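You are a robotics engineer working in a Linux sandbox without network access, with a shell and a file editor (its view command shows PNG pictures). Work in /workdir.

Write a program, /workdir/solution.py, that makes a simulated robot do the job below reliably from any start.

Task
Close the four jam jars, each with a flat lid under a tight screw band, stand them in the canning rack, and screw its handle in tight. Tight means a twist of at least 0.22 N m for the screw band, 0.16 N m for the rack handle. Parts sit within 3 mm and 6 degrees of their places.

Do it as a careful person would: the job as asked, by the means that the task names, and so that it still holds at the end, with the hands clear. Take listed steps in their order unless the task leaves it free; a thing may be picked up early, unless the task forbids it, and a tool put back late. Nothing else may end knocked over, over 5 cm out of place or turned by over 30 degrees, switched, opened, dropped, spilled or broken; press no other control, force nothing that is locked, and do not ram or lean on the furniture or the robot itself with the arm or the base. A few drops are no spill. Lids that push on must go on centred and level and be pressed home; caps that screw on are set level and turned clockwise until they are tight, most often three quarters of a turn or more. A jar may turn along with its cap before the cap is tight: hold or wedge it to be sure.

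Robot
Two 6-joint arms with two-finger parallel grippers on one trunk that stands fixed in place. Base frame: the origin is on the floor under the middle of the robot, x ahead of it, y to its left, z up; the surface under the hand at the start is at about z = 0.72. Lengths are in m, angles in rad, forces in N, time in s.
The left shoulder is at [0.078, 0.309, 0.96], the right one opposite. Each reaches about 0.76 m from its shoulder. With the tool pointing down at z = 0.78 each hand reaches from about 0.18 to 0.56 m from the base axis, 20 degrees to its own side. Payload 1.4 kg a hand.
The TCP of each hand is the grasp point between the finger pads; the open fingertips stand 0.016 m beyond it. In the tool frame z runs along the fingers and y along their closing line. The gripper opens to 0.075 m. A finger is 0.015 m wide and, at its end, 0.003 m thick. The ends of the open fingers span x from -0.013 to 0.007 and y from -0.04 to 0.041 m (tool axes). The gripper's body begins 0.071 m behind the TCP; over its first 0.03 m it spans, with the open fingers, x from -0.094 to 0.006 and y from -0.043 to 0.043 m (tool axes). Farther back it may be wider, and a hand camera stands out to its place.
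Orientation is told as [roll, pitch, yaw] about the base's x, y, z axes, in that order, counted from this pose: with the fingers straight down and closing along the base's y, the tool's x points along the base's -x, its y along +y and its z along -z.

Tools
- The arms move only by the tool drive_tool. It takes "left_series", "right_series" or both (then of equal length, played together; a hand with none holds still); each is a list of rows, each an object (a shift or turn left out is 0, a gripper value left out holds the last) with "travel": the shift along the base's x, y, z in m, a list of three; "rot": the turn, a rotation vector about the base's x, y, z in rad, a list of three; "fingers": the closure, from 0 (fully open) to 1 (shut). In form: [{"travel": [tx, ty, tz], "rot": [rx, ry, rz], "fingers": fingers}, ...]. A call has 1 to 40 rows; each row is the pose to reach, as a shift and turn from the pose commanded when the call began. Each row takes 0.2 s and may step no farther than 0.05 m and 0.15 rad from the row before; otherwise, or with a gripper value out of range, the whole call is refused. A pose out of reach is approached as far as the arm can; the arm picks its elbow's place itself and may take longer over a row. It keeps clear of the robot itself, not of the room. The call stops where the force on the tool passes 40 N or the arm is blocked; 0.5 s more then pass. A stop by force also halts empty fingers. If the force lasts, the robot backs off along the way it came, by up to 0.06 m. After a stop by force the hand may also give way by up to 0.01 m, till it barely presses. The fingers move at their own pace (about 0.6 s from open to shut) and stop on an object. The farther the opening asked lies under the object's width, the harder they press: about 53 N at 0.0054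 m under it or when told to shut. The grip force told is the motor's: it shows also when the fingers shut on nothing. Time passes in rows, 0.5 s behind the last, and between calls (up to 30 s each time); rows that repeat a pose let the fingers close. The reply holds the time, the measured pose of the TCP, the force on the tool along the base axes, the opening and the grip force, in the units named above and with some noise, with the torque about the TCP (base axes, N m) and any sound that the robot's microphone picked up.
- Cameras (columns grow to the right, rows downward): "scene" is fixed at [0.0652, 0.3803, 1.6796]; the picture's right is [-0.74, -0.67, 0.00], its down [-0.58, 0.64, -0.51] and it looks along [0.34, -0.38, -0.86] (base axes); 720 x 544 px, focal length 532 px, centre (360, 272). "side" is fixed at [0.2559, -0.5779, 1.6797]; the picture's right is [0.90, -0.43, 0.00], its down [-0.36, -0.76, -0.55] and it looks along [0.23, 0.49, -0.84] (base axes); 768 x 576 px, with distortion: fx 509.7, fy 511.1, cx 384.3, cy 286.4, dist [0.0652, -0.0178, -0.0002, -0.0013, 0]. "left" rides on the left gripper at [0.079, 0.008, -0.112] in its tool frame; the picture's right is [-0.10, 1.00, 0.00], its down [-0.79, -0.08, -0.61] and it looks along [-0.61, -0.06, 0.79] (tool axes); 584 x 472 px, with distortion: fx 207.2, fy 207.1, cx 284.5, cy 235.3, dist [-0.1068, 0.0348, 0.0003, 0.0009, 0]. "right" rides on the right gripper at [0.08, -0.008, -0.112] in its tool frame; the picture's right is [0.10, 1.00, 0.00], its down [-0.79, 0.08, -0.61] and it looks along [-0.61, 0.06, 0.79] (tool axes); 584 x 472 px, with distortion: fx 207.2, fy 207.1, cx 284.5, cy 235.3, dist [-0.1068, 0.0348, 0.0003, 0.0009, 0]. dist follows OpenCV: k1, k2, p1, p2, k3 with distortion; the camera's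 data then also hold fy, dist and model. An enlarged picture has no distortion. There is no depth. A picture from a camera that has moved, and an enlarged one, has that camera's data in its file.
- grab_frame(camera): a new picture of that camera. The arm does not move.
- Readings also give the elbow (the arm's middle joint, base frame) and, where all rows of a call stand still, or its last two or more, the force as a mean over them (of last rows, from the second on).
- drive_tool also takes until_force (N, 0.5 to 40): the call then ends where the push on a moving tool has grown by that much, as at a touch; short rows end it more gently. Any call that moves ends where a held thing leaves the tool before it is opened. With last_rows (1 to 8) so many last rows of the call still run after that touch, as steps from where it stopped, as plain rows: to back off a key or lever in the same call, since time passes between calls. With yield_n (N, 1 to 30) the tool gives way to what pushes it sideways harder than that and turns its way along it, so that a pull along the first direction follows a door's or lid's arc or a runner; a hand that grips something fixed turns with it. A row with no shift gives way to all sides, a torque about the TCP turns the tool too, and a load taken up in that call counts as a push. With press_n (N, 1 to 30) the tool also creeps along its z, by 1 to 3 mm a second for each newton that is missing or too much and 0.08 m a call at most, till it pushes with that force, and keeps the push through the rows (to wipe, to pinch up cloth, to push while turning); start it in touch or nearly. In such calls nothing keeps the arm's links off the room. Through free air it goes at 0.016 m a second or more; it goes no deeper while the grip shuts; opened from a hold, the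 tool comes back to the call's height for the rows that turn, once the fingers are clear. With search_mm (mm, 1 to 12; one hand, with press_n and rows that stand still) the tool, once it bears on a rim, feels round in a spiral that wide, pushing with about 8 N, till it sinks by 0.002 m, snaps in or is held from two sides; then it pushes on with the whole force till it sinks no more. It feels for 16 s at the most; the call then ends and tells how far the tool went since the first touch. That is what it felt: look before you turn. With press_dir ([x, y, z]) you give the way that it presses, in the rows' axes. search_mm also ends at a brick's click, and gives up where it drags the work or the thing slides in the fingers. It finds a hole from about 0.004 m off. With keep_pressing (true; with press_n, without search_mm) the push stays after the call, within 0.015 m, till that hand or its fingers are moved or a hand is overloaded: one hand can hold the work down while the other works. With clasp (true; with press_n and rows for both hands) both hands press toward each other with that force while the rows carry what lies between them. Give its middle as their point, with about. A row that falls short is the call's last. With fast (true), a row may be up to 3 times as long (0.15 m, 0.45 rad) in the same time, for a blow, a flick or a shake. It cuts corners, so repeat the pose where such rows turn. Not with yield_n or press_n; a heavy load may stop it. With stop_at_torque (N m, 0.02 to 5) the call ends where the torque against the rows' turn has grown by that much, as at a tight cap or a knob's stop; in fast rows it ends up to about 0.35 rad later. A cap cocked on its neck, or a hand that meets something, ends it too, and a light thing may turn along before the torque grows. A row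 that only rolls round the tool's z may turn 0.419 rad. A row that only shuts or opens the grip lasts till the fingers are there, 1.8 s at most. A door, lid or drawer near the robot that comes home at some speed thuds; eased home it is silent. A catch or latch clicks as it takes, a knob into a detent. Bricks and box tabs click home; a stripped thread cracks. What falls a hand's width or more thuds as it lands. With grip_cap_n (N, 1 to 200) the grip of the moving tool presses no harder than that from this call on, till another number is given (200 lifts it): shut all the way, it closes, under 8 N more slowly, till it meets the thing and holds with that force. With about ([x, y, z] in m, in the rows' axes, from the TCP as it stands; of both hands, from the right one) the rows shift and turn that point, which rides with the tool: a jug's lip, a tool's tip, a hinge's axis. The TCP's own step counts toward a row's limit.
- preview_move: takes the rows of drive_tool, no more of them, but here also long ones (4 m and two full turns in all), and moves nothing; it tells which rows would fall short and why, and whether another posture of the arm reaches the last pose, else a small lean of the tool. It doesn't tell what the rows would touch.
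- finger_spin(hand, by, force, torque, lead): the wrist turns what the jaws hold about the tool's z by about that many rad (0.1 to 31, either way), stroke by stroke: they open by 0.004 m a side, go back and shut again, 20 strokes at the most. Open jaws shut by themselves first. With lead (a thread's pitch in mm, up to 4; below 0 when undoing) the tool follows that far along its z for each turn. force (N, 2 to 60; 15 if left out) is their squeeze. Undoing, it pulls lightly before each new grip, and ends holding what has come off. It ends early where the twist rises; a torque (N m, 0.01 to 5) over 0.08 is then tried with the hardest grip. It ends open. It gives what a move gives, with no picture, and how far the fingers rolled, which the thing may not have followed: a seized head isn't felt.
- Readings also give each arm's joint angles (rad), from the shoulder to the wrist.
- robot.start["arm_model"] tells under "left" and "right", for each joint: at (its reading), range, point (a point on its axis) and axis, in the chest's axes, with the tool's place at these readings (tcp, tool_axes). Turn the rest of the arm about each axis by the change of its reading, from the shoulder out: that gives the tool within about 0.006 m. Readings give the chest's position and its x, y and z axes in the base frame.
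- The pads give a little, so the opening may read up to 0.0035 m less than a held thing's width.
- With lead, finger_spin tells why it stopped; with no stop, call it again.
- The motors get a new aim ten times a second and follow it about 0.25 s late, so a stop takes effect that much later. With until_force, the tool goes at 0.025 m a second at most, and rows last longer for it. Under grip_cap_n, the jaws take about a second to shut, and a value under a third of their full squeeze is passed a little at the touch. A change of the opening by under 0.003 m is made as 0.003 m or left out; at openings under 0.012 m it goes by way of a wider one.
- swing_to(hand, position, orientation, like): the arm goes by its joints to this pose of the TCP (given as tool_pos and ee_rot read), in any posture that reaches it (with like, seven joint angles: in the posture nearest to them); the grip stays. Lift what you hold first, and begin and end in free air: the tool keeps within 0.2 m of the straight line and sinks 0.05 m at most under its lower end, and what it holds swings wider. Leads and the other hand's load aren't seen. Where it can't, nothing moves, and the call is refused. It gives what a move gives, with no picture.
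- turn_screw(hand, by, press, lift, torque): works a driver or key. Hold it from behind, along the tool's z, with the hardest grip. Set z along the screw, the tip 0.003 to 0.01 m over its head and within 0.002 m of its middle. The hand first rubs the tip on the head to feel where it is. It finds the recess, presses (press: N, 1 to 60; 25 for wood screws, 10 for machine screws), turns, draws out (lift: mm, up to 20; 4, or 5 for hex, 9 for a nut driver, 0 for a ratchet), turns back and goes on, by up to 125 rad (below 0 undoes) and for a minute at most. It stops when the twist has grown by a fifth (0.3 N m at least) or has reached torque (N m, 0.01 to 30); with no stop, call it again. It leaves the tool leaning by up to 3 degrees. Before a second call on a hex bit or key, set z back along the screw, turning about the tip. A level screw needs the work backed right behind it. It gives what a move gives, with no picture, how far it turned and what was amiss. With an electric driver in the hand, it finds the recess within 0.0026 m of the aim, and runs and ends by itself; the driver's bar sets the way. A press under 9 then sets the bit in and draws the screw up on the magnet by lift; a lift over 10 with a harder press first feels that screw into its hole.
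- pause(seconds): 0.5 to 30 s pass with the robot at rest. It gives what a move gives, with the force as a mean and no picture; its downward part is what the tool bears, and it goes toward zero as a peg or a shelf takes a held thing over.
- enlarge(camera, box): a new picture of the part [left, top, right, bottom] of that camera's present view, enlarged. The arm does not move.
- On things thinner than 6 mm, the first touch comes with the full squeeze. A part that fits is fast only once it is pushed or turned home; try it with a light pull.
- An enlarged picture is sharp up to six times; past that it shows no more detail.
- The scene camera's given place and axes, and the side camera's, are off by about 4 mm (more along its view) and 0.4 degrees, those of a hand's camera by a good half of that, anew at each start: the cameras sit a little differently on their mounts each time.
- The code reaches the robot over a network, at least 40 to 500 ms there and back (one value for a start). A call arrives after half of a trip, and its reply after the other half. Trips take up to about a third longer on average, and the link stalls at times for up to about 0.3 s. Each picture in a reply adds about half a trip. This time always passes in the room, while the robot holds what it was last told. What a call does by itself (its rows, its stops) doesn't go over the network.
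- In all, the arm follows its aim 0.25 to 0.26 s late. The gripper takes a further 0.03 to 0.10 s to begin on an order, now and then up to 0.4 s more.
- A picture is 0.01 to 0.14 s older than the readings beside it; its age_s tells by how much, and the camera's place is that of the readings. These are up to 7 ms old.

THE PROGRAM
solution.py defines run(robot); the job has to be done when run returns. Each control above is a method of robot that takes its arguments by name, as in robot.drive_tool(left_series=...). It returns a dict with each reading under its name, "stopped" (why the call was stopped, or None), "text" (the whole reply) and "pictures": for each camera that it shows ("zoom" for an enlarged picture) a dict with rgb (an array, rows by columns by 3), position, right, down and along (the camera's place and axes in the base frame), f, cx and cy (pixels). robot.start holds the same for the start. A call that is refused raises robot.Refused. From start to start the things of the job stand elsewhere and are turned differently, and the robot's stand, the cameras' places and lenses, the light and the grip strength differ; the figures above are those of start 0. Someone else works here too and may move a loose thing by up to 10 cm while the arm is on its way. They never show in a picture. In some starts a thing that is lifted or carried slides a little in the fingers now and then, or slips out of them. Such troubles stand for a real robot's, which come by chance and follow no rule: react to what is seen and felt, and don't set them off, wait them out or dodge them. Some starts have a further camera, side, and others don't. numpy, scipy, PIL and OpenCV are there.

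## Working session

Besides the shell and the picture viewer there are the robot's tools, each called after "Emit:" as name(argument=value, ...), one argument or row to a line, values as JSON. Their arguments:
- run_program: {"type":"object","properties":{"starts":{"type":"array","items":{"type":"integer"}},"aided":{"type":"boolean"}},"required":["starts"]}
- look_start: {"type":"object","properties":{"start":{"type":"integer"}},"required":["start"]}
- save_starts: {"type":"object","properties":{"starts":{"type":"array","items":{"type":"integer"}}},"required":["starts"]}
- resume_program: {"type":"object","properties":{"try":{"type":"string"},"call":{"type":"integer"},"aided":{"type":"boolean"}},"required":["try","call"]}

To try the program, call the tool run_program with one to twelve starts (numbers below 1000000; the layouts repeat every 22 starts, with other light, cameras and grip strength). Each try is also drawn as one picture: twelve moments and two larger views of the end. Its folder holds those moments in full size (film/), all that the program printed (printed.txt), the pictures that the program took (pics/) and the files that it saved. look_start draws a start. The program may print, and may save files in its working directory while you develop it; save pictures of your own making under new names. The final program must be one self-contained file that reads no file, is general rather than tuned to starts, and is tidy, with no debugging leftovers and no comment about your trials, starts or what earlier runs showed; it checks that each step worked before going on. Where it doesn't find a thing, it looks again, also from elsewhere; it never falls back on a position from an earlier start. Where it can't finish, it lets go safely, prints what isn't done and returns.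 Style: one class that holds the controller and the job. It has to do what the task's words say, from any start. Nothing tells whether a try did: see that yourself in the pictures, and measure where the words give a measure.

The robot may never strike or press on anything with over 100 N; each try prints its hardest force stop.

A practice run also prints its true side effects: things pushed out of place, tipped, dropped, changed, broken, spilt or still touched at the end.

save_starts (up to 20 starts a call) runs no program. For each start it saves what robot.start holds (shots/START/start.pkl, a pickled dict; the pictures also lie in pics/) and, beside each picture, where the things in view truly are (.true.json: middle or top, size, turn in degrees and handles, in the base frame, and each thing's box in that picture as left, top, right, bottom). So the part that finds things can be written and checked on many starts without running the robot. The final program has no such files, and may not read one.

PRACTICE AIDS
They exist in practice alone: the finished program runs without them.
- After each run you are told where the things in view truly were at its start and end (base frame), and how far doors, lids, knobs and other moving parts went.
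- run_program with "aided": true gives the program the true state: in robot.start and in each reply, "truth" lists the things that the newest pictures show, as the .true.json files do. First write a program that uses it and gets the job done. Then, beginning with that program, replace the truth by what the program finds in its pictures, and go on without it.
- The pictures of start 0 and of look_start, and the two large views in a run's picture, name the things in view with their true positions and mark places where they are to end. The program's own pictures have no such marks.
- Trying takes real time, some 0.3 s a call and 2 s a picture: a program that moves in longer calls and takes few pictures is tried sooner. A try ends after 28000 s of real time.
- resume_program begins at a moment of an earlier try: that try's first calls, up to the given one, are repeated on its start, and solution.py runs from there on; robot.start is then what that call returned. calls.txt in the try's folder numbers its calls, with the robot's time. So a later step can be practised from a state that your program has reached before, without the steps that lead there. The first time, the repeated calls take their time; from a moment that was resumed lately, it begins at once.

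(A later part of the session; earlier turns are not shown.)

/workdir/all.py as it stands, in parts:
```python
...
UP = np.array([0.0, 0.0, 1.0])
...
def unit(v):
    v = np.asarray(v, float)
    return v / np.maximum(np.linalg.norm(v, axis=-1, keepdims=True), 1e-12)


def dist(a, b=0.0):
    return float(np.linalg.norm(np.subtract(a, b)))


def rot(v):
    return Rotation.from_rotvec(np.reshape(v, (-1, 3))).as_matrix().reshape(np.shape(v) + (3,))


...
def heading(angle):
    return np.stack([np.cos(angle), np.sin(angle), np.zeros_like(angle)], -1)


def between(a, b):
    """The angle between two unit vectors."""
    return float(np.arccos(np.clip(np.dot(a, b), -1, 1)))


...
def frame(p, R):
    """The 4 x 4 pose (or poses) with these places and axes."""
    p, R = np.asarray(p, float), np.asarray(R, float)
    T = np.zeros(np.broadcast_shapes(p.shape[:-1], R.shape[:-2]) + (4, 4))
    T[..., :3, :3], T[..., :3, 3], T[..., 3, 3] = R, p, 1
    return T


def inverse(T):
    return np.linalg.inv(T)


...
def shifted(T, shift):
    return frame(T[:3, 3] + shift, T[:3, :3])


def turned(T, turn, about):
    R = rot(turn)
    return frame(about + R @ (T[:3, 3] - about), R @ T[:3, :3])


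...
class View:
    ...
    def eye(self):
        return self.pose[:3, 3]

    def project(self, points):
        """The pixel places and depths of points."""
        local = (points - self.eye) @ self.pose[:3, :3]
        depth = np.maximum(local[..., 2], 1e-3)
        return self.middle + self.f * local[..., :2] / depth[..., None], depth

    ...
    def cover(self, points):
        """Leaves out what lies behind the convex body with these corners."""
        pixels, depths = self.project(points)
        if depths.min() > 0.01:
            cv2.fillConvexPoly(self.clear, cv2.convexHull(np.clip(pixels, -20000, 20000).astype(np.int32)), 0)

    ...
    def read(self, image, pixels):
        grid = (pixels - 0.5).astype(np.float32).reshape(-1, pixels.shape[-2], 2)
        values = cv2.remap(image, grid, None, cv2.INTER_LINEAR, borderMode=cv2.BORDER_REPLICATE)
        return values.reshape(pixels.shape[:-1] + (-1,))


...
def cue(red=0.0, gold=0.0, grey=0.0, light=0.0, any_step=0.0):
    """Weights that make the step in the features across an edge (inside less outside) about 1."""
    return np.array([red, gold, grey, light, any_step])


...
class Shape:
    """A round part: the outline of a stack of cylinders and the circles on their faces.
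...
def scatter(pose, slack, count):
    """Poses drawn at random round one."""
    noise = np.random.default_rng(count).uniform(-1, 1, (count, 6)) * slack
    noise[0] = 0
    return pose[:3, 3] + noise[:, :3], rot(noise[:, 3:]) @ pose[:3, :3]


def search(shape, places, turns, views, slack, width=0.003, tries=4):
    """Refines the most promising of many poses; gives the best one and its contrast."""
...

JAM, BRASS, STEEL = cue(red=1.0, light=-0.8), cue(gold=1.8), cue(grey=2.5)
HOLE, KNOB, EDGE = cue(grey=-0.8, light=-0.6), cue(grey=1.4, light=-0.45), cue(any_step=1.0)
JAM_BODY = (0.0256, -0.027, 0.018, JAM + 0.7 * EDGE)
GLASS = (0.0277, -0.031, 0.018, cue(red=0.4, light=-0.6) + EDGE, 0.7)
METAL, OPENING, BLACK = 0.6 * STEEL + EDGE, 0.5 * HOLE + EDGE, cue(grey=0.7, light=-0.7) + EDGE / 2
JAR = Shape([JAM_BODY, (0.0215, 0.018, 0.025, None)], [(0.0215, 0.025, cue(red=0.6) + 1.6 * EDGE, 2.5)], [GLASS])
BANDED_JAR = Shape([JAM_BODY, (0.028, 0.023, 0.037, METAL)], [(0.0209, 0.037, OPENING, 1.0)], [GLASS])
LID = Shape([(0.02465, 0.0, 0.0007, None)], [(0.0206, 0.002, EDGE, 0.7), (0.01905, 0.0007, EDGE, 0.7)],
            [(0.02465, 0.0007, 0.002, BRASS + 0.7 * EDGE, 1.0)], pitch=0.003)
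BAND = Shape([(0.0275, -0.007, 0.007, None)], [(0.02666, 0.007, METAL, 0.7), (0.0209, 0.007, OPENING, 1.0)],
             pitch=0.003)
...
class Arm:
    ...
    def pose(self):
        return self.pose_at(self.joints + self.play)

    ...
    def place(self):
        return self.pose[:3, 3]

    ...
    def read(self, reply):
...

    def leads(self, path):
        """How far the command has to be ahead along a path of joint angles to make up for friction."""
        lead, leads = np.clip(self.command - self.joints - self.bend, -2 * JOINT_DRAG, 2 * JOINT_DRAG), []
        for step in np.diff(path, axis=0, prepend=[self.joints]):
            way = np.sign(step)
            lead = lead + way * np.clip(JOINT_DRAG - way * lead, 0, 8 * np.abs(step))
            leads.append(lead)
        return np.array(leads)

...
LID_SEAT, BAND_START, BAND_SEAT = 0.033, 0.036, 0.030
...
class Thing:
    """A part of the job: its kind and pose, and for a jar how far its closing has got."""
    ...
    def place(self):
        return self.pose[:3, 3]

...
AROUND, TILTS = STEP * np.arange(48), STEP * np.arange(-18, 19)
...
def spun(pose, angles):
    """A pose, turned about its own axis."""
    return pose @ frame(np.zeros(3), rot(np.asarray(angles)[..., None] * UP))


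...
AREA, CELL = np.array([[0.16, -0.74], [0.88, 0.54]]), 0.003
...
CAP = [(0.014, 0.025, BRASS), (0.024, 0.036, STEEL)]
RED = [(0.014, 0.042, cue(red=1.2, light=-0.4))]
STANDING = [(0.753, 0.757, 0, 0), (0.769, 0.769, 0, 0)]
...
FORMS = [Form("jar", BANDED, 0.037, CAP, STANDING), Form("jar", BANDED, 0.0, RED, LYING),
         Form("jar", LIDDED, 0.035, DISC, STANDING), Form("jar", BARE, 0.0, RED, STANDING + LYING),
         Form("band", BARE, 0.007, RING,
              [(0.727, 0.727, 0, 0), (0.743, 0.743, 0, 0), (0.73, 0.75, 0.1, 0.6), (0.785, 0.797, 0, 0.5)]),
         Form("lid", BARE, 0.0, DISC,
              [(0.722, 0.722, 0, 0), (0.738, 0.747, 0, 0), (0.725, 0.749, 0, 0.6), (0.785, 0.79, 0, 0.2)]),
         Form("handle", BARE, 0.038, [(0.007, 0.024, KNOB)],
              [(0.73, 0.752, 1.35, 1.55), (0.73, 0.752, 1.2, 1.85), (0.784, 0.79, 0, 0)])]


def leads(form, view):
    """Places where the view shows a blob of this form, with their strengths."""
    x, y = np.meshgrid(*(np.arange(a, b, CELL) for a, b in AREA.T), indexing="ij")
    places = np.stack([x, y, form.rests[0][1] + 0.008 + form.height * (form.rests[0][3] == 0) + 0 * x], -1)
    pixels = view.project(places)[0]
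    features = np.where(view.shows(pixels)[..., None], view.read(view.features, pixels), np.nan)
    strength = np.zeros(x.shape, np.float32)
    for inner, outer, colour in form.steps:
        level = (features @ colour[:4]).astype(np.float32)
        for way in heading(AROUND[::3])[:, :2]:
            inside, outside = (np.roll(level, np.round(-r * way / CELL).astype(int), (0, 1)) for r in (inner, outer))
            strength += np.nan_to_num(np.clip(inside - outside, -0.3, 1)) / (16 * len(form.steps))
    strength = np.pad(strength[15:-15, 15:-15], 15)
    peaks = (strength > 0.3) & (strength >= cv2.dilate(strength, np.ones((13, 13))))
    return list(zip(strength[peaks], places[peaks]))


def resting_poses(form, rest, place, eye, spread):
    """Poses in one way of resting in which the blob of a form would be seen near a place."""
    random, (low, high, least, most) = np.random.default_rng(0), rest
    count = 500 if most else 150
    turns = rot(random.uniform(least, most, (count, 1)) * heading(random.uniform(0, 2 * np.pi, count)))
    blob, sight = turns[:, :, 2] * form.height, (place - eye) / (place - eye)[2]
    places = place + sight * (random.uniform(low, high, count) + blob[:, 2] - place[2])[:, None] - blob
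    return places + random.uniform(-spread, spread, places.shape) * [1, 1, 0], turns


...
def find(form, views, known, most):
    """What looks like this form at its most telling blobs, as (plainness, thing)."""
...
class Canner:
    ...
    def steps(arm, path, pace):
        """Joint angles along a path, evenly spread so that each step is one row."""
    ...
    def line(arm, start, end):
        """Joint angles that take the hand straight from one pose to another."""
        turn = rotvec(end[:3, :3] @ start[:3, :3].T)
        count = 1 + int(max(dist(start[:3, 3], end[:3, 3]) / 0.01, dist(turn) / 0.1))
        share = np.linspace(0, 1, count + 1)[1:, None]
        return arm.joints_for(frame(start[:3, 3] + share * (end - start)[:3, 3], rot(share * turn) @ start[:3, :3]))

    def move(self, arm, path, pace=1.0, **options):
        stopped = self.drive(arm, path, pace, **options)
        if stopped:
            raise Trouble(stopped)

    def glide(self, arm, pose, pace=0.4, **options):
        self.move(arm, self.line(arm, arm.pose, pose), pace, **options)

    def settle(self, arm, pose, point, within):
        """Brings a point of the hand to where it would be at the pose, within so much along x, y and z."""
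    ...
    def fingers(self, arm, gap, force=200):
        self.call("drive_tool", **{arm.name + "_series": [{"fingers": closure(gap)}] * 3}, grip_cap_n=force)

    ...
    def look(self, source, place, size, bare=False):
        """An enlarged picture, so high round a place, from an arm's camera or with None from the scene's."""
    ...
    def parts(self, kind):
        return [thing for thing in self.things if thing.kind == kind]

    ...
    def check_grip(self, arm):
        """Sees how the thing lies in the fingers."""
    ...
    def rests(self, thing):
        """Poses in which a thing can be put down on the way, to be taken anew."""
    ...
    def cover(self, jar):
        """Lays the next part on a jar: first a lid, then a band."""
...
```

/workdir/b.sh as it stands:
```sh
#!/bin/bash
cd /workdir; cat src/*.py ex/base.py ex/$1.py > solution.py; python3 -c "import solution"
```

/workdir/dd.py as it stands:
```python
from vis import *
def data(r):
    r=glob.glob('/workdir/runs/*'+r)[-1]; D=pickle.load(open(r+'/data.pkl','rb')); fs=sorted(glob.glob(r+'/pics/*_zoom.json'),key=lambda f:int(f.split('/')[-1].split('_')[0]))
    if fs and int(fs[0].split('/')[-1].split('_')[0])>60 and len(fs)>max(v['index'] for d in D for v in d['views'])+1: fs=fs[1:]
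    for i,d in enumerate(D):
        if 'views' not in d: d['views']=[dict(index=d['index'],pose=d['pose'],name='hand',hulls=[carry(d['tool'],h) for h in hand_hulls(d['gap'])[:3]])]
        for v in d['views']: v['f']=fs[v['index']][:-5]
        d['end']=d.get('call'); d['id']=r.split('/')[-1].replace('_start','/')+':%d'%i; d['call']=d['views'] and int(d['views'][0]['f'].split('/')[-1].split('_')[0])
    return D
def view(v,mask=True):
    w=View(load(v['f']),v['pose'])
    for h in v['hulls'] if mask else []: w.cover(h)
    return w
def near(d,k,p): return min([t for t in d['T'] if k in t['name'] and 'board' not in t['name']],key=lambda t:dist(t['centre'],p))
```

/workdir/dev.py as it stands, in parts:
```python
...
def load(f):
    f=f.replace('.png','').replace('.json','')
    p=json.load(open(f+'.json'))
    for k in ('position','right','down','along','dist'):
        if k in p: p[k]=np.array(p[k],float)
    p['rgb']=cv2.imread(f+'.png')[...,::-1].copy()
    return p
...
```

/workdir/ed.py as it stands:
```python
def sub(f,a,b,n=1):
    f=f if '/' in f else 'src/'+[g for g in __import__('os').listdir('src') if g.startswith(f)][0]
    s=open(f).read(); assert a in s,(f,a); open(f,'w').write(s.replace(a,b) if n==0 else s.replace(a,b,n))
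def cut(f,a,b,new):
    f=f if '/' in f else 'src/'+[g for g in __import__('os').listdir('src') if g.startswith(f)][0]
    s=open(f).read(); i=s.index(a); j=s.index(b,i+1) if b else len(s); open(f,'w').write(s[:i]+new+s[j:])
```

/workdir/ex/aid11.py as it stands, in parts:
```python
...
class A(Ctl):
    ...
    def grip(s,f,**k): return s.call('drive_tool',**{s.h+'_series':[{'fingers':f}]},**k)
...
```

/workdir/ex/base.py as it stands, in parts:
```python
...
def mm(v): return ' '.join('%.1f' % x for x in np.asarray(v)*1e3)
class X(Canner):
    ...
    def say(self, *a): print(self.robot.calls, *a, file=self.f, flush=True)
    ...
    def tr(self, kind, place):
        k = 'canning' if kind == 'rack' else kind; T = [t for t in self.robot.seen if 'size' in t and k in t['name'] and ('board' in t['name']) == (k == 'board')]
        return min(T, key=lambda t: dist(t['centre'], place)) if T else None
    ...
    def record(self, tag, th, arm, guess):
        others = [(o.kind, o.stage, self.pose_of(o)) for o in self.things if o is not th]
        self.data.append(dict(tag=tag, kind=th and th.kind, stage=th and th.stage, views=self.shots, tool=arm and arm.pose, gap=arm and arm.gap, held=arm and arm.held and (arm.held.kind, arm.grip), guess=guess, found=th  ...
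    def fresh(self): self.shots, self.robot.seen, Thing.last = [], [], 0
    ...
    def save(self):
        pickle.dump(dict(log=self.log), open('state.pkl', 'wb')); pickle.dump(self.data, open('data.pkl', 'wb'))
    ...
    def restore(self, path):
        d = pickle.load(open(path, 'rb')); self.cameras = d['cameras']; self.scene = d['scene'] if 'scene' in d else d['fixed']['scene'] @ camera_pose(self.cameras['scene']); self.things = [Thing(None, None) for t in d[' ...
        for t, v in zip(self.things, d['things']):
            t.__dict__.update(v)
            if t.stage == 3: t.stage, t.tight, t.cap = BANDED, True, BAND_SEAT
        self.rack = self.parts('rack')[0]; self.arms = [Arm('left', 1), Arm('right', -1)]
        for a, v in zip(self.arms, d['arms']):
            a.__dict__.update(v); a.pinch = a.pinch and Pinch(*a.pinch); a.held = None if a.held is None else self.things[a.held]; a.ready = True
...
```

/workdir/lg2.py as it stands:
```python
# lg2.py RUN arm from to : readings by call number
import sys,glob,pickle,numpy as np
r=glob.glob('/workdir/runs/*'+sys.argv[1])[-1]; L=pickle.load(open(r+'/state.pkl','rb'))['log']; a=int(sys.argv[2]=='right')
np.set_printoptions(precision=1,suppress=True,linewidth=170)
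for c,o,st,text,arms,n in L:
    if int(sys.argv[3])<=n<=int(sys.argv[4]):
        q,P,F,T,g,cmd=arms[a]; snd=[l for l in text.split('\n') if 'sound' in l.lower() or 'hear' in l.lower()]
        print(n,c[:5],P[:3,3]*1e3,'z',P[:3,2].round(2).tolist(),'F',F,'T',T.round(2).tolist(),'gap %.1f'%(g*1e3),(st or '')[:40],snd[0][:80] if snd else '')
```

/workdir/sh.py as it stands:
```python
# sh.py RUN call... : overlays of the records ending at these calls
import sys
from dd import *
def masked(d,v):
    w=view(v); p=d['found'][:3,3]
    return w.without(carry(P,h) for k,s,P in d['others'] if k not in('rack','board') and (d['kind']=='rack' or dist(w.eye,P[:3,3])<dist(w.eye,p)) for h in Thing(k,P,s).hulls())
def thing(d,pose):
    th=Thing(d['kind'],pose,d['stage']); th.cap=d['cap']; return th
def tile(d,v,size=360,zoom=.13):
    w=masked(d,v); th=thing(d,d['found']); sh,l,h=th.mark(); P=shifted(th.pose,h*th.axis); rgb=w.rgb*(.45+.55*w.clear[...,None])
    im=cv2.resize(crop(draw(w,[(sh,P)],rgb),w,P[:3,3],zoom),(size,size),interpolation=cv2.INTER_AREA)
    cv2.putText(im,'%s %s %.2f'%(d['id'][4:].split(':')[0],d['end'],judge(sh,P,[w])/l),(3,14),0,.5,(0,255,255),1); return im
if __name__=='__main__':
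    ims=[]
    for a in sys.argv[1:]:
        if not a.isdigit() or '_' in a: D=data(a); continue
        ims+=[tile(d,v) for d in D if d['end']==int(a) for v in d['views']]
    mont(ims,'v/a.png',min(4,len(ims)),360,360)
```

View /workdir/v/a.png

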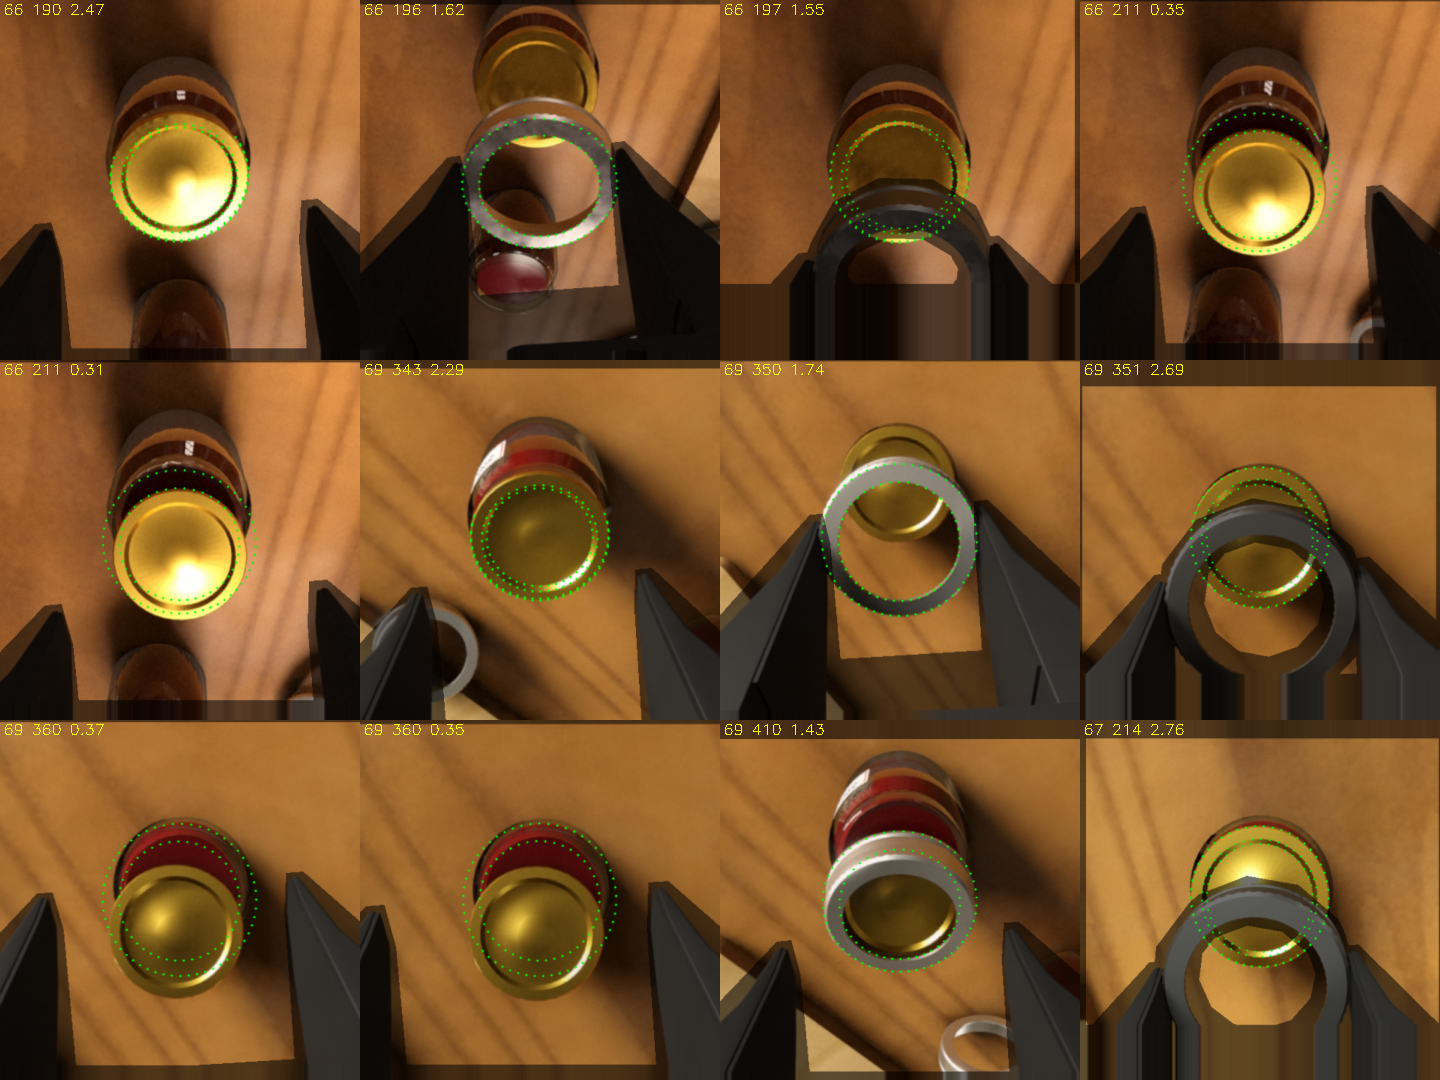

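```bash
cd /workdir
cat > ex/e19.py <<'E'

class Y(X):
    def tell(self, arm, tag):
        self.fresh(); th = self.parts('jar')[0]; b = self.band
        self.look(arm, (arm.pose @ self.g)[:3, 3], 0.12); self.record('held', b, arm, arm.pose @ self.g)
        B = self.tr('band', self.jar.place); J = self.tr('jar', self.jar.place); L = self.tr('lid', self.jar.place)
        d = lambda t: mm(np.subtract(t['centre'], J['centre'])) + ' t%d' % t['tilt']
        self.say(tag, 'think', mm((arm.pose @ self.g)[:3, 3]-self.jar.place), '| band', d(B), '| lid', d(L), '| jar', mm(J['centre']), 'F', arm.force, 'gap %.1f' % (arm.gap*1e3))
    def insert(self, arm, goal, rise, sink, pecks=7):
        self.g, self.band = arm.grip, arm.held
        self.tell(arm, 'over'); over = shifted(goal, rise*UP)
        self.glide(arm, shifted(over, -(sink + 0.005) * UP) @ inverse(arm.grip), 0.1)
        self.tell(arm, 'down')
        self.fingers(arm, 0.0695); self.tell(arm, 'open'); self.tell(arm, 'open')
        self.glide(arm, shifted(arm.pose, 0.035 * UP)); self.tell(arm, 'up')
        raise SystemExit
def run(robot):
    x = Y(robot); x.restore('/workdir/runs/024_start66/ck_0190.pkl'); x.jar = [j for j in x.parts('jar') if j.stage][0]
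    try: x.cover(x.jar)
    except SystemExit: pass
    finally: x.save(); print(open('log.txt').read()[-1500:])
E
./b.sh e19
```

```text
(no output)
```

Emit:
resume_program(
  try="024_start66",
  call=190,
  aided=true,
)

```text
start 66: the program ran to its end; ended at 481 s after 22 calls; force stops 0; side effects: none; picture: runs/025_start66/film.png
truly, at the start (base frame, m): canning rack middle [0.492, -0.06, 0.737], turned -177.0 degrees; strawberry jam jar middle [0.679, 0.146, 0.769], turned -15.0 degrees; flat lid middle [0.555, 0.155, 0.747], turned -89.0 degrees; strawberry jam jar middle [0.576, 0.321, 0.769], turned -4.0 degrees; flat lid middle [0.554, 0.235, 0.747], turned -89.0 degrees; strawberry jam jar middle [0.634, -0.426, 0.769], turned -111.0 degrees; flat lid middle [0.577, -0.314, 0.747], turned -106.0 degrees; strawberry jam jar middle [0.475, -0.223, 0.769], turned -42.0 degrees; flat lid middle [0.554, -0.391, 0.747], turned -106.0 degrees; screw band middle [0.459, 0.136, 0.743], turned -18.0 degrees; screw band middle [0.432, 0.314, 0.743], turned 22.0 degrees; screw band middle [0.442, -0.467, 0.743], turned -46.0 degrees; screw band middle [0.432, -0.308, 0.741], turned -45.0 degrees; rack handle middle [0.602, -0.472, 0.749], turned 75.0 degrees; yellow t-shirt middle [0.571, -0.701, 0.752], its own corners (two of the hem, then the upper outer ends) [[0.484, -0.709, 0.722], [0.557, -0.696, 0.721], [0.617, -0.8, 0.721], [0.513, -0.625, 0.721]], the middle of its top edge [0.659, -0.724, 0.722], 21% lying open; jam jar board middle [0.56, -0.388, 0.733], turned -106.0 degrees
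truly, at the end (base frame, m): canning rack middle [0.492, -0.06, 0.737], turned -177.0 degrees; strawberry jam jar middle [0.316, 0.134, 0.753], turned -75.0 degrees; flat lid middle [0.55, 0.156, 0.747], turned -92.0 degrees; strawberry jam jar middle [0.312, 0.253, 0.753], turned 64.0 degrees; flat lid middle [0.312, 0.254, 0.786], turned -152.0 degrees; strawberry jam jar middle [0.318, -0.462, 0.753], turned 157.0 degrees; flat lid middle [0.577, -0.314, 0.747], turned -106.0 degrees; strawberry jam jar middle [0.314, -0.344, 0.753], turned 26.0 degrees; flat lid middle [0.587, -0.366, 0.738], turned -111.0 degrees; screw band middle [0.459, 0.136, 0.743], turned -18.0 degrees; screw band middle [0.309, 0.253, 0.792], turned 107.0 degrees; screw band middle [0.442, -0.467, 0.743], turned -46.0 degrees; screw band middle [0.432, -0.308, 0.741], turned -45.0 degrees; rack handle middle [0.602, -0.472, 0.749], turned 75.0 degrees; jam jar board middle [0.559, 0.23, 0.732], turned -89.0 degrees
192    sight band  1.9 v1 moved 0.6 -0.3 0.5  err -5.9 5.0 -0.7
196    grasp left band [0.426 0.319 0.742] gap 55.4 lean 0 to axis -0
198    grip band  1.7 slid -0.6 -0.1 -0.8 0.3deg err -7.2 5.2 0.5 tilt 1/1 | jar -12.0 -20.0 -73.0
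199    sight jar 1 1.8 v1 moved 0.2 -2.3 0.5  err -7.0 6.7 1.4 | lid 0.0 2.0 33.0
205 over think -0.3 -0.0 45.1 | band -1.0 1.0 46.0 t0 | lid 0.0 2.0 33.0 t0 | jar 312.0 253.0 753.0 F [ 1.6 -0.8  0.4] gap 55.4
207 down think -1.0 -0.1 40.1 | band -2.0 1.0 42.0 t0 | lid 1.0 1.0 33.0 t1 | jar 312.0 253.0 753.0 F [-0.9  0.7  6.9] gap 55.4
209 open think -5.8 0.2 32.9 | band -3.0 0.0 39.0 t8 | lid 0.0 1.0 33.0 t0 | jar 312.0 253.0 753.0 F [ 0.1 -0.7  1.4] gap 69.3
210 open think -5.8 0.2 32.9 | band -3.0 0.0 39.0 t8 | lid 0.0 1.0 33.0 t0 | jar 312.0 253.0 753.0 F [ 0.1 -0.7  1.4] gap 69.3
212 up think -2.6 1.0 68.1 | band -3.0 0.0 39.0 t8 | lid 0.0 1.0 33.0 t0 | jar 312.0 253.0 753.0 F [ 0.8  0.7 -0.7] gap 69.3
```

```bash
cd /workdir
cat > ex/e20.py <<'E'

class Y(X):
    def tell(self, arm, tag):
        self.fresh(); b = arm.held; g = arm.grip
        self.check_grip(arm)
        B = self.tr('band', self.jar.place); J = self.tr('jar', self.jar.place); L = self.tr('lid', self.jar.place)
        d = lambda t: mm(np.subtract(t['centre'], J['centre'])).replace('.0', '') + ' t%d' % t['tilt']
        self.out.append(' '.join(map(str, (tag, 'think', mm((arm.pose @ arm.grip)[:3, 3]-self.jar.place), 'piv %.0f' % np.degrees(between(g[:3, 2], arm.grip[:3, 2])), '| band', d(B), '| lid', d(L), '| jar', mm(np.subtract(J['centre'], self.J)).replace('.0', ''), 't%d' % J['tilt'], 'Fz', arm.force[2]))))
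        self.J = J['centre']; return np.array(B['centre']), np.array(J['centre'])
    def hook(self, arm, goal, way):
        level = shifted(goal, 0.0015 * UP - 0.0025 * way)
        tilted = turned(level, 0.26 * np.cross(UP, way), level[:3, 3] + 0.0263 * way - 0.007 * UP)
        stops = [shifted(tilted, 0.006 * way + 0.012 * UP), shifted(tilted, 0.006 * way), tilted, level, shifted(goal, -0.001 * way - 0.002 * UP)]
        hands = [stop @ inverse(arm.grip) for stop in stops]
        self.glide(arm, hands[0], 0.3)
        self.settle(arm, hands[0], arm.grip[:3, 3], (0.0012, 0.0012, 0.0012))
        self.move(arm, np.vstack([self.line(arm, a, b) for a, b in zip(hands, hands[1:])]), 0.1)
    def insert(self, arm, goal, rise, sink, pecks=7):
        self.J = np.zeros(3); goal = shifted(goal, -0.0075 * UP); way = unit(arm.pose[:3, 0] * [1, 1, 0]); side = np.cross(UP, way)
        B, J = self.tell(arm, 'over')
        for a, b in [(0, 0), (2, 0), (-2, 0), (0, 2), (0, -2), (0, 3), (0, -3), (-3, 2), (3.5, -2), (0, 4), (0, -4), (0, 0)]:
            self.jar.pose = frame(np.r_[((arm.pose @ arm.grip)[:3, 3] + J - B)[:2], self.jar.place[2]], np.eye(3))
            g = frame(self.jar.place + BAND_START * UP + (a * way + b * side) / 1000, goal[:3, :3]); n = self.robot.calls
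            self.hook(arm, g, way); self.tell(arm, '%g %g n%d' % (a, b, self.robot.calls-n))
            self.glide(arm, shifted(arm.pose, 0.016 * UP), 0.2); B, J = self.tell(arm, '      up'); self.out[-1] = '      up ' + ' '.join(self.out[-1].split('|')[2:])[:-7]
        raise SystemExit
def run(robot):
    x = Y(robot); x.restore('/workdir/runs/024_start66/ck_0190.pkl'); x.jar = [j for j in x.parts('jar') if j.stage][0]; x.out = []
    try: x.cover(x.jar)
    except SystemExit: pass
    finally: x.save(); print('\n'.join(x.out), file=x.f, flush=True)
E
./b.sh e20
```

```text
(no output)
```

Emit:
resume_program(
  try="024_start66",
  call=190,
  aided=true,
)

```text
start 66: the program ran to its end; ended at 684 s after 101 calls; force stops 0; side effects: jj band1 is still touched; picture: runs/026_start66/film.png
truly, at the start (base frame, m): canning rack middle [0.492, -0.06, 0.737], turned -177.0 degrees; strawberry jam jar middle [0.679, 0.146, 0.769], turned -15.0 degrees; flat lid middle [0.555, 0.155, 0.747], turned -89.0 degrees; strawberry jam jar middle [0.576, 0.321, 0.769], turned -4.0 degrees; flat lid middle [0.554, 0.235, 0.747], turned -89.0 degrees; strawberry jam jar middle [0.634, -0.426, 0.769], turned -111.0 degrees; flat lid middle [0.577, -0.314, 0.747], turned -106.0 degrees; strawberry jam jar middle [0.475, -0.223, 0.769], turned -42.0 degrees; flat lid middle [0.554, -0.391, 0.747], turned -106.0 degrees; screw band middle [0.459, 0.136, 0.743], turned -18.0 degrees; screw band middle [0.432, 0.314, 0.743], turned 22.0 degrees; screw band middle [0.442, -0.467, 0.743], turned -46.0 degrees; screw band middle [0.432, -0.308, 0.741], turned -45.0 degrees; rack handle middle [0.602, -0.472, 0.749], turned 75.0 degrees; yellow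 t-shirt middle [0.571, -0.701, 0.752], its own corners (two of the hem, then the upper outer ends) [[0.484, -0.709, 0.722], [0.557, -0.696, 0.721], [0.617, -0.8, 0.721], [0.513, -0.625, 0.721]], the middle of its top edge [0.659, -0.724, 0.722], 21% lying open; jam jar board middle [0.56, -0.388, 0.733], turned -106.0 degrees
truly, at the end (base frame, m): canning rack middle [0.492, -0.06, 0.737], turned -177.0 degrees; strawberry jam jar middle [0.316, 0.134, 0.753], turned -75.0 degrees; flat lid middle [0.55, 0.156, 0.747], turned -92.0 degrees; strawberry jam jar middle [0.31, 0.282, 0.768], turned 64.0 degrees; flat lid middle [0.31, 0.281, 0.801], turned -151.0 degrees; strawberry jam jar middle [0.318, -0.462, 0.753], turned 157.0 degrees; flat lid middle [0.577, -0.314, 0.747], turned -106.0 degrees; strawberry jam jar middle [0.314, -0.344, 0.753], turned 26.0 degrees; flat lid middle [0.587, -0.366, 0.738], turned -111.0 degrees; screw band middle [0.459, 0.136, 0.743], turned -18.0 degrees; screw band middle [0.31, 0.282, 0.804], turned 106.0 degrees; screw band middle [0.442, -0.467, 0.743], turned -46.0 degrees; screw band middle [0.432, -0.308, 0.741], turned -45.0 degrees; rack handle middle [0.602, -0.472, 0.749], turned 75.0 degrees; jam jar board middle [0.559, 0.23, 0.732], turned -89.0 degrees
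```

```bash
cd /workdir; grep -v "^[0-9]*    " runs/026_start66/log.txt
```

```text
over think -0.4 0.3 44.1 piv 0 | band -1 1 46 t1 | lid 0 2 33 t0 | jar 312 253 753 t0 Fz -0.7
0 0 n2 think 0.0 0.8 34.1 piv 1 | band 1 0 37 t1 | lid 1 0 33 t1 | jar -1 1 0 t1 Fz 2.6
2 0 n4 think -2.7 1.1 34.3 piv 0 | band 0 0 37 t1 | lid 0 -1 33 t1 | jar -3 2 -13 t1 Fz 2.7
-2 0 n4 think 0.1 3.9 34.3 piv 0 | band 1 0 37 t1 | lid 0 -1 33 t1 | jar -1 4 -15 t1 Fz 3.9
0 2 n4 think 1.1 0.1 34.4 piv 0 | band 0 -1 36 t1 | lid 0 -2 33 t1 | jar 0 2 -12 t1 Fz 3.0
0 -2 n5 think -2.2 2.2 34.6 piv 0 | band 0 0 36 t2 | lid 0 -1 33 t2 | jar -3 4 -13 t2 Fz 2.4
0 3 n4 think 2.6 0.2 34.3 piv 0 | band 1 -1 36 t1 | lid 0 -2 33 t1 | jar 2 2 -13 t1 Fz 1.5
0 -3 n5 think -1.5 3.6 34.6 piv 0 | band 1 -1 36 t2 | lid 1 -2 33 t1 | jar -3 5 -12 t1 Fz 2.8
-3 2 n5 think 3.6 2.2 34.5 piv 0 | band 0 -1 37 t1 | lid 0 -2 33 t1 | jar 2 3 -14 t1 Fz 1.7
3.5 -2 n5 think -3.1 0.6 34.4 piv 0 | band 1 0 37 t1 | lid 0 -1 33 t1 | jar -4 1 -14 t1 Fz 2.1
0 4 n4 think 5.0 -1.8 34.3 piv 0 | band 0 -1 37 t1 | lid 0 -2 33 t1 | jar 4 0 -14 t1 Fz 2.5
0 -4 n5 think -2.6 3.3 34.3 piv 0 | band 0 -1 37 t1 | lid 0 -2 33 t1 | jar -3 3 -14 t1 Fz 3.0
0 0 n4 think -0.2 0.9 34.7 piv 0 | band 0 0 37 t1 | lid 0 -1 33 t1 | jar 0 2 -15 t1 Fz 2.4
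```

```bash
cd /workdir && python3 - <<'E'
from ed import *
sub('ex/e20.py',"            self.glide(arm, shifted(arm.pose, 0.016 * UP), 0.2); B, J","""            P = arm.pose @ arm.grip; H = [shifted(spun(P, t), z * UP) @ inverse(arm.grip) for t, z in ((0, 0), (0.5, 0.002), (1.0, 0.003), (1.0, 0.018), (0, 0.018))]
            self.move(arm, np.vstack([self.line(arm, a, b) for a, b in zip(H, H[1:])]), 0.4); B, J""")
sub('ex/e20.py',"[:-7]\n","[:-7]\n            if J[2] > .758: break\n")
sub('ex/e20.py',"[(0, 0), (2, 0), (-2, 0), (0, 2), (0, -2), (0, 3), (0, -3), (-3, 2), (3.5, -2), (0, 4), (0, -4), (0, 0)]","[(0, 3), (2.5, 0), (-2.5, 0), (0, -3), (-2, 2), (2, -2), (0, 4), (0, -4), (4, 0), (-4, 0)]")
E
./b.sh e20
```

```text
(no output)
```

Emit:
resume_program(
  try="024_start66",
  call=190,
  aided=true,
)

```text
start 66: the program ran to its end; ended at 499 s after 24 calls; force stops 0; side effects: jj band1 is still touched; picture: runs/027_start66/film.png
truly, at the start (base frame, m): canning rack middle [0.492, -0.06, 0.737], turned -177.0 degrees; strawberry jam jar middle [0.679, 0.146, 0.769], turned -15.0 degrees; flat lid middle [0.555, 0.155, 0.747], turned -89.0 degrees; strawberry jam jar middle [0.576, 0.321, 0.769], turned -4.0 degrees; flat lid middle [0.554, 0.235, 0.747], turned -89.0 degrees; strawberry jam jar middle [0.634, -0.426, 0.769], turned -111.0 degrees; flat lid middle [0.577, -0.314, 0.747], turned -106.0 degrees; strawberry jam jar middle [0.475, -0.223, 0.769], turned -42.0 degrees; flat lid middle [0.554, -0.391, 0.747], turned -106.0 degrees; screw band middle [0.459, 0.136, 0.743], turned -18.0 degrees; screw band middle [0.432, 0.314, 0.743], turned 22.0 degrees; screw band middle [0.442, -0.467, 0.743], turned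 -46.0 degrees; screw band middle [0.432, -0.308, 0.741], turned -45.0 degrees; rack handle middle [0.602, -0.472, 0.749], turned 75.0 degrees; yellow t-shirt middle [0.571, -0.701, 0.752], its own corners (two of the hem, then the upper outer ends) [[0.484, -0.709, 0.722], [0.557, -0.696, 0.721], [0.617, -0.8, 0.721], [0.513, -0.625, 0.721]], the middle of its top edge [0.659, -0.724, 0.722], 21% lying open; jam jar board middle [0.56, -0.388, 0.733], turned -106.0 degrees
truly, at the end (base frame, m): canning rack middle [0.492, -0.06, 0.737], turned -177.0 degrees; strawberry jam jar middle [0.316, 0.134, 0.753], turned -75.0 degrees; flat lid middle [0.55, 0.156, 0.747], turned -92.0 degrees; strawberry jam jar middle [0.307, 0.252, 0.77], turned 62.0 degrees; flat lid middle [0.307, 0.251, 0.803], turned -154.0 degrees; strawberry jam jar middle [0.318, -0.462, 0.753], turned 157.0 degrees; flat lid middle [0.577, -0.314, 0.747], turned -106.0 degrees; strawberry jam jar middle [0.314, -0.344, 0.753], turned 26.0 degrees; flat lid middle [0.587, -0.366, 0.738], turned -111.0 degrees; screw band middle [0.459, 0.136, 0.743], turned -18.0 degrees; screw band middle [0.308, 0.252, 0.806], turned -23.0 degrees; screw band middle [0.442, -0.467, 0.743], turned -46.0 degrees; screw band middle [0.432, -0.308, 0.741], turned -45.0 degrees; rack handle middle [0.602, -0.472, 0.749], turned 75.0 degrees; jam jar board middle [0.559, 0.23, 0.732], turned -89.0 degrees
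```

```bash
cd /workdir; grep -v "^[0-9]*    [a-z]" runs/027_start66/log.txt
```

```text
over think 0.3 0.1 46.2 piv 0 | band 0 3 48 t1 | lid 0 2 33 t0 | jar 312 253 753 t0 Fz -0.8
0 3 n5 think -2.9 0.2 34.7 piv 1 | band -1 1 37 t1 | lid -1 0 33 t1 | jar -2 -1 0 t1 Fz 4.0
      up  lid 0 -1 33 t1   jar -3 0 17 t1 
```

```bash
cd /workdir
export OMP_NUM_THREADS=1 && cat > t42.py <<'E'
import sys,time
from sh import *
C=pickle.load(open('jars.pkl','rb'))
JC=JAM+.7*EDGE
def model(top=.0148,neck=JC,cw=2.5,gw=.7,bottom=0,gtop=.0155):
    return Shape([(.0256,-.027,top,JC),(.0235,top,.0172,None),(.0214,.0172,.025,neck)] if top<.017 else [(.0256,-.027,.018,JC),(.0215,.018,.025,None)],
        [(0.0215, 0.025, cue(red=0.6) + 1.6 * EDGE, cw)]+[(.0256,-.0271,EDGE,bottom)]*(bottom>0), [(.0277,-.031,gtop,cue(red=0.4, light=-0.6) + EDGE,gw)])
M={'old':model(.018,gtop=.018),'new':model(),'cw1':model(cw=1.),'gw.3':model(gw=.3,cw=1.5),'gw1':model(gw=1.,cw=1.5)}
def modes(shape,p,w,z0):
    rng=np.random.default_rng(0); out={}
    for name,z,tilt,n in (('stand',z0+.033,0,150),('flip',z0+.033,np.pi,150),('lie',z0+.0275,np.pi/2,1200)):
        turns=rot(tilt*heading(rng.uniform(0,2*np.pi,n))); s=(p-w.eye)/(p-w.eye)[2]; places=p+s*(z-p[2])*0+rng.uniform(-.012,.012,(n,3)); places[:,2]=z
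        sl=np.array([.01,.01,.0005,1e-4,1e-4,.1 if name=='lie' else 1e-4])
        P,sc=search(shape,places,turns,[w],sl,.004,6 if name=='lie' else 2); out[name]=(sc/.27,P)
        if name=='lie':
            Q=P@frame([0,0,-.004],rot([np.pi,0,0])); Q,sc=search(shape,*scatter(Q,[.006,.006,0,0,0,.2],200),[w],sl,.003,2); out['eil']=(sc/.27,Q)
    return out
R={k:[] for k in M}
for k,(d,p,t) in enumerate(C):
    if t<3 and k%3 and dist(d['found'][:3,3],p)<.005 or k%2!=int(sys.argv[1]) or t==21 or p[2]>.772: continue
    w=masked(d,d['views'][0])
    for name,shape in M.items():
        o=modes(shape,p,w,.736 if p[2]>.76 else .72)
        if t==90:
            a,b=sorted(('lie','eil'),key=lambda m:dist(o[m][1][:3,3],p)); true=a
        else: true='stand' if t<3 else 'flip'
        R[name].append((t,o[true][0],*[o[true][0]-o[m][0] for m in ('stand','flip','lie','eil')],dist(o[true][1][:2,3],p[:2])*1e3))
pickle.dump(R,open('m%s.pkl'%sys.argv[1],'wb'))
E
python3 t42.py 0 & python3 t42.py 1; wait; cat > t43.py <<'E'
import pickle,numpy as np
np.set_printoptions(precision=2,suppress=True,linewidth=150)
A,B=(pickle.load(open('m%d.pkl'%i,'rb')) for i in (0,1))
for k in A:
    r=np.array(A[k]+B[k]); s=r[r[:,0]<3]; l=r[r[:,0]==90]
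    print(k,'standing n',len(s),'score',np.percentile(s[:,1],[0,10,50]),'flip',np.percentile(s[:,3],[0,10,50]),'lie',np.percentile(s[:,4:6].min(1),[0,10,50]),'err',np.percentile(s[:,6],[50,90]))
    print('    lying score',l[:,1],'\n    vs stand',l[:,2:4].min(1),'\n    vs rev',l[:,4:6].sum(1),'err',l[:,6].round(0))
E
python3 t43.py
```

```text
old standing n 53 score [0.67 1.29 2.13] flip [-0.34  0.13  0.78] lie [-0.38  0.15  0.65] err [1.82 5.57]
    lying score [2.18 1.77 1.75 2.08 2.26 2.23 1.84 2.18 2.1  2.34 2.27 2.02] 
    vs stand [0.89 0.61 0.6  0.71 0.96 0.97 0.45 1.43 0.91 0.94 1.16 1.02] 
    vs rev [ 0.39  0.3   0.53  0.66  0.83  0.65 -0.04  0.59  0.45  0.59  0.54  0.63] err [1. 1. 1. 2. 2. 3. 5. 3. 1. 2. 2. 2.]
new standing n 53 score [0.78 1.34 2.23] flip [-0.5   0.13  0.83] lie [-0.39  0.1   0.7 ] err [1.88 5.67]
    lying score [2.54 2.04 1.04 2.08 2.32 2.25 1.97 2.16 2.26 2.34 2.36 1.99] 
    vs stand [ 1.28  0.84 -0.41  0.63  1.13  1.03  0.56  1.2   1.07  1.02  1.03  0.89] 
    vs rev [ 0.74  0.5  -0.38  0.62  0.76  0.73 -0.08  0.9   0.51  0.64  0.75  0.48] err [1. 1. 3. 2. 2. 2. 5. 2. 1. 2. 2. 2.]
cw1 standing n 53 score [0.76 1.36 2.12] flip [-0.4  -0.05  0.75] lie [-0.4   0.08  0.7 ] err [1.95 7.48]
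    lying score [2.42 1.92 1.56 2.08 2.32 2.25 1.96 2.16 2.14 2.34 2.36 1.99] 
    vs stand [1.16 0.71 0.4  0.78 1.31 1.18 0.7  1.26 0.96 1.17 1.18 0.94] 
    vs rev [ 0.75  0.5   0.21  0.47  0.31  0.31 -0.1   0.58  0.61  0.36  0.36  0.47] err [1. 1. 3. 2. 2. 2. 5. 2. 1. 2. 2. 2.]
gw.3 standing n 53 score [0.83 1.5  2.28] flip [-0.64  0.06  0.75] lie [-0.37  0.07  0.67] err [1.87 5.64]
    lying score [2.79 2.17 1.95 2.3  2.54 2.47 2.28 2.41 2.47 2.52 2.56 2.21] 
    vs stand [1.26 1.06 0.59 0.86 1.33 1.2  0.78 1.35 1.14 1.15 1.2  1.09] 
    vs rev [ 0.8   0.54  0.73  0.63  0.88  0.81 -0.06  0.69  0.59  0.67  0.9   0.84] err [1. 1. 2. 1. 2. 2. 5. 2. 1. 1. 1. 1.]
gw1 standing n 53 score [0.67 1.32 2.06] flip [-0.44  0.02  0.79] lie [-0.42  0.02  0.65] err [1.94 6.1 ]
    lying score [2.27 1.82 1.35 1.94 2.23 2.13 1.8  2.09 2.03 2.25 2.23 1.9 ] 
    vs stand [1.15 0.64 0.12 0.64 1.21 1.05 0.59 1.25 0.89 1.09 1.06 0.85] 
    vs rev [0.64 0.5  0.04 0.6  0.32 0.3  0.   0.52 0.51 0.35 0.28 0.37] err [1. 1. 3. 2. 2. 3. 5. 2. 1. 2. 2. 2.]
```

```bash
cd /workdir && export OMP_NUM_THREADS=1 && python3 - <<'E'
from ed import *
cut('c_','JAM_BODY =','LID = Shape','''METAL, OPENING, BLACK = 0.6 * STEEL + EDGE, 0.5 * HOLE + EDGE, cue(grey=0.7, light=-0.7) + EDGE / 2
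JAM_BODY = [(0.0256, -0.027, 0.0148, JAM), (0.0235, 0.0148, 0.0172, None), (0.0214, 0.0172, 0.025, JAM)]
GLASS = (0.0277, -0.031, 0.0155, cue(red=0.4, light=-0.6) + EDGE, 0.4)
JAR = Shape(JAM_BODY, [(0.0215, 0.025, cue(red=0.6) + 1.6 * EDGE, 2.0)], [GLASS])
BANDED_JAR = Shape([*JAM_BODY, (0.028, 0.023, 0.037, METAL)], [(0.0209, 0.037, OPENING, 1.0)], [GLASS])
''')
sub('c_','JAM, BRASS, STEEL = cue(red=1.0, light=-0.8),','JAM, BRASS, STEEL = cue(red=1.0, light=-0.8, any_step=0.7),')
cut('e_z','def leads','def resting_poses','''def leads(form, view):
    """Places where the view shows a blob of this form, with their strengths."""
    x, y = np.meshgrid(*(np.arange(a, b, CELL) for a, b in AREA.T), indexing="ij")
    places = np.stack([x, y, form.rests[0][1] + 0.004 + form.height * (form.rests[0][3] == 0) + 0 * x], -1)
    pixels = view.project(places)[0]
    across = view.pose[:3, :2].T if form.steps in (RED, BALL) else np.eye(3)[:2]
    slopes = np.stack([view.project(places + 0.01 * way)[0] - pixels for way in across], -1) / 0.01
    strength = np.zeros(x.shape, np.float32)
    for inner, outer, colour in form.steps:
        level = np.where(view.clear, view.features @ colour[:4], np.nan).astype(np.float32)
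        for way in heading(AROUND[::3])[:, :2]:
            step = slopes[..., 0] * way[0] + slopes[..., 1] * way[1]
            inside, outside = (view.read(level, pixels + r * step)[..., 0] for r in (inner, outer))
            strength += np.nan_to_num(np.clip(inside - outside, -0.3, 1)) / (16 * len(form.steps))
    strength = cv2.GaussianBlur(strength, (0, 0), form.steps[0][0] / CELL / (2 if form.steps is RED else 20))
    peaks = (strength > 0.3) & (strength >= cv2.dilate(strength, np.ones((13, 13))))
    return list(zip(strength[peaks], places[peaks]))


''')
sub('e_z','RED = [(0.014, 0.042, cue(red=1.2, light=-0.4))]','RED, BALL = [(0.016, 0.044, cue(red=1.0, light=-0.35))], [(0.007, 0.024, KNOB)]')
sub('e_z','[(0.007, 0.024, KNOB)],\n','BALL,\n')
sub('e_z','form.steps in (RED, BALL)','form.steps is RED or form.steps is BALL')
E
cat > t44.py <<'E'
# first surveys of recorded runs: leads and finds against the truth
import sys,time
from sh import *
def truths(D):
    T={}
    for t in D[0]['T']:
        if 'size' in t: T[(t['name'],tuple(t['centre']))]=t
    return list(T.values())
for r in sys.argv[3:]:
    D=data(r); d=D[0]; T=truths(D); V=[view(v) for v in d['views']][:int(sys.argv[2])]
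    known=[Thing(k,P,s) for k,s,P in d['others'] if k in('board','rack')]; off=(known[0].place-[t for t in T if 'canning' in t['name']][0]['centre'])*[1,1,0]
    for form in FORMS:
        if form.stage or form.kind not in sys.argv[1]: continue
        TT=[t for t in T if form.kind in t['name'] and 'board' not in t['name']]; t0=time.time(); s=''
        if form.kind=='jar': s+=' leads '+' '.join('%.0f'%(1e3*min([dist(np.cross(unit(p-v.eye),t['centre']+off-p)) for v in V for st,p in leads(form,v) if st>.55],default=1)) for t in TT)
        t0=time.time(); F=sorted(find(form,V,known,len(TT)+3),key=first,reverse=True)
        for pl,th in F:
            t=min(TT,key=lambda t:dist(t['centre']+off,th.place)); e=dist(t['centre']+off,th.place)*1e3; tl=np.degrees(between(th.axis,UP))
            s+=' | %.1f'%pl+(' e%.0f'%e+' t%.0f/%d'%(tl,t['tilt'])*bool(tl>3 or t['tilt']) if e<30 else ' x'+str(th.place[:2].round(2))*(pl>1.1))
        print(r[-2:],form.kind,'%ds'%(time.time()-t0),s)
E
python3 t44.py jar 7 024_start66 024_start67 024_start69 > m1.txt & python3 t44.py jar 7 024_start71 024_start72 024_start74 > m2.txt; wait; cat m1.txt m2.txt
```

```text
Traceback (most recent call last):
  File "/workdir/t44.py", line 19, in <module>
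    s+=' | %.1f'%pl+(' e%.0f'%e+' t%.0f/%d'%(tl,t['tilt'])*bool(tl>3 or t['tilt']) if e<30 else ' x'+str(th.place[:2].round(2))*(pl>1.1))
                                                                                                     ~~~~~~~~~~~~~~~~~~~~~~~~~~^^~~~~~~~
TypeError: can't multiply sequence by non-int of type 'numpy.bool'
Traceback (most recent call last):
  File "/workdir/t44.py", line 19, in <module>
    s+=' | %.1f'%pl+(' e%.0f'%e+' t%.0f/%d'%(tl,t['tilt'])*bool(tl>3 or t['tilt']) if e<30 else ' x'+str(th.place[:2].round(2))*(pl>1.1))
                                                                                                     ~~~~~~~~~~~~~~~~~~~~~~~~~~^^~~~~~~~
TypeError: can't multiply sequence by non-int of type 'numpy.bool'
```

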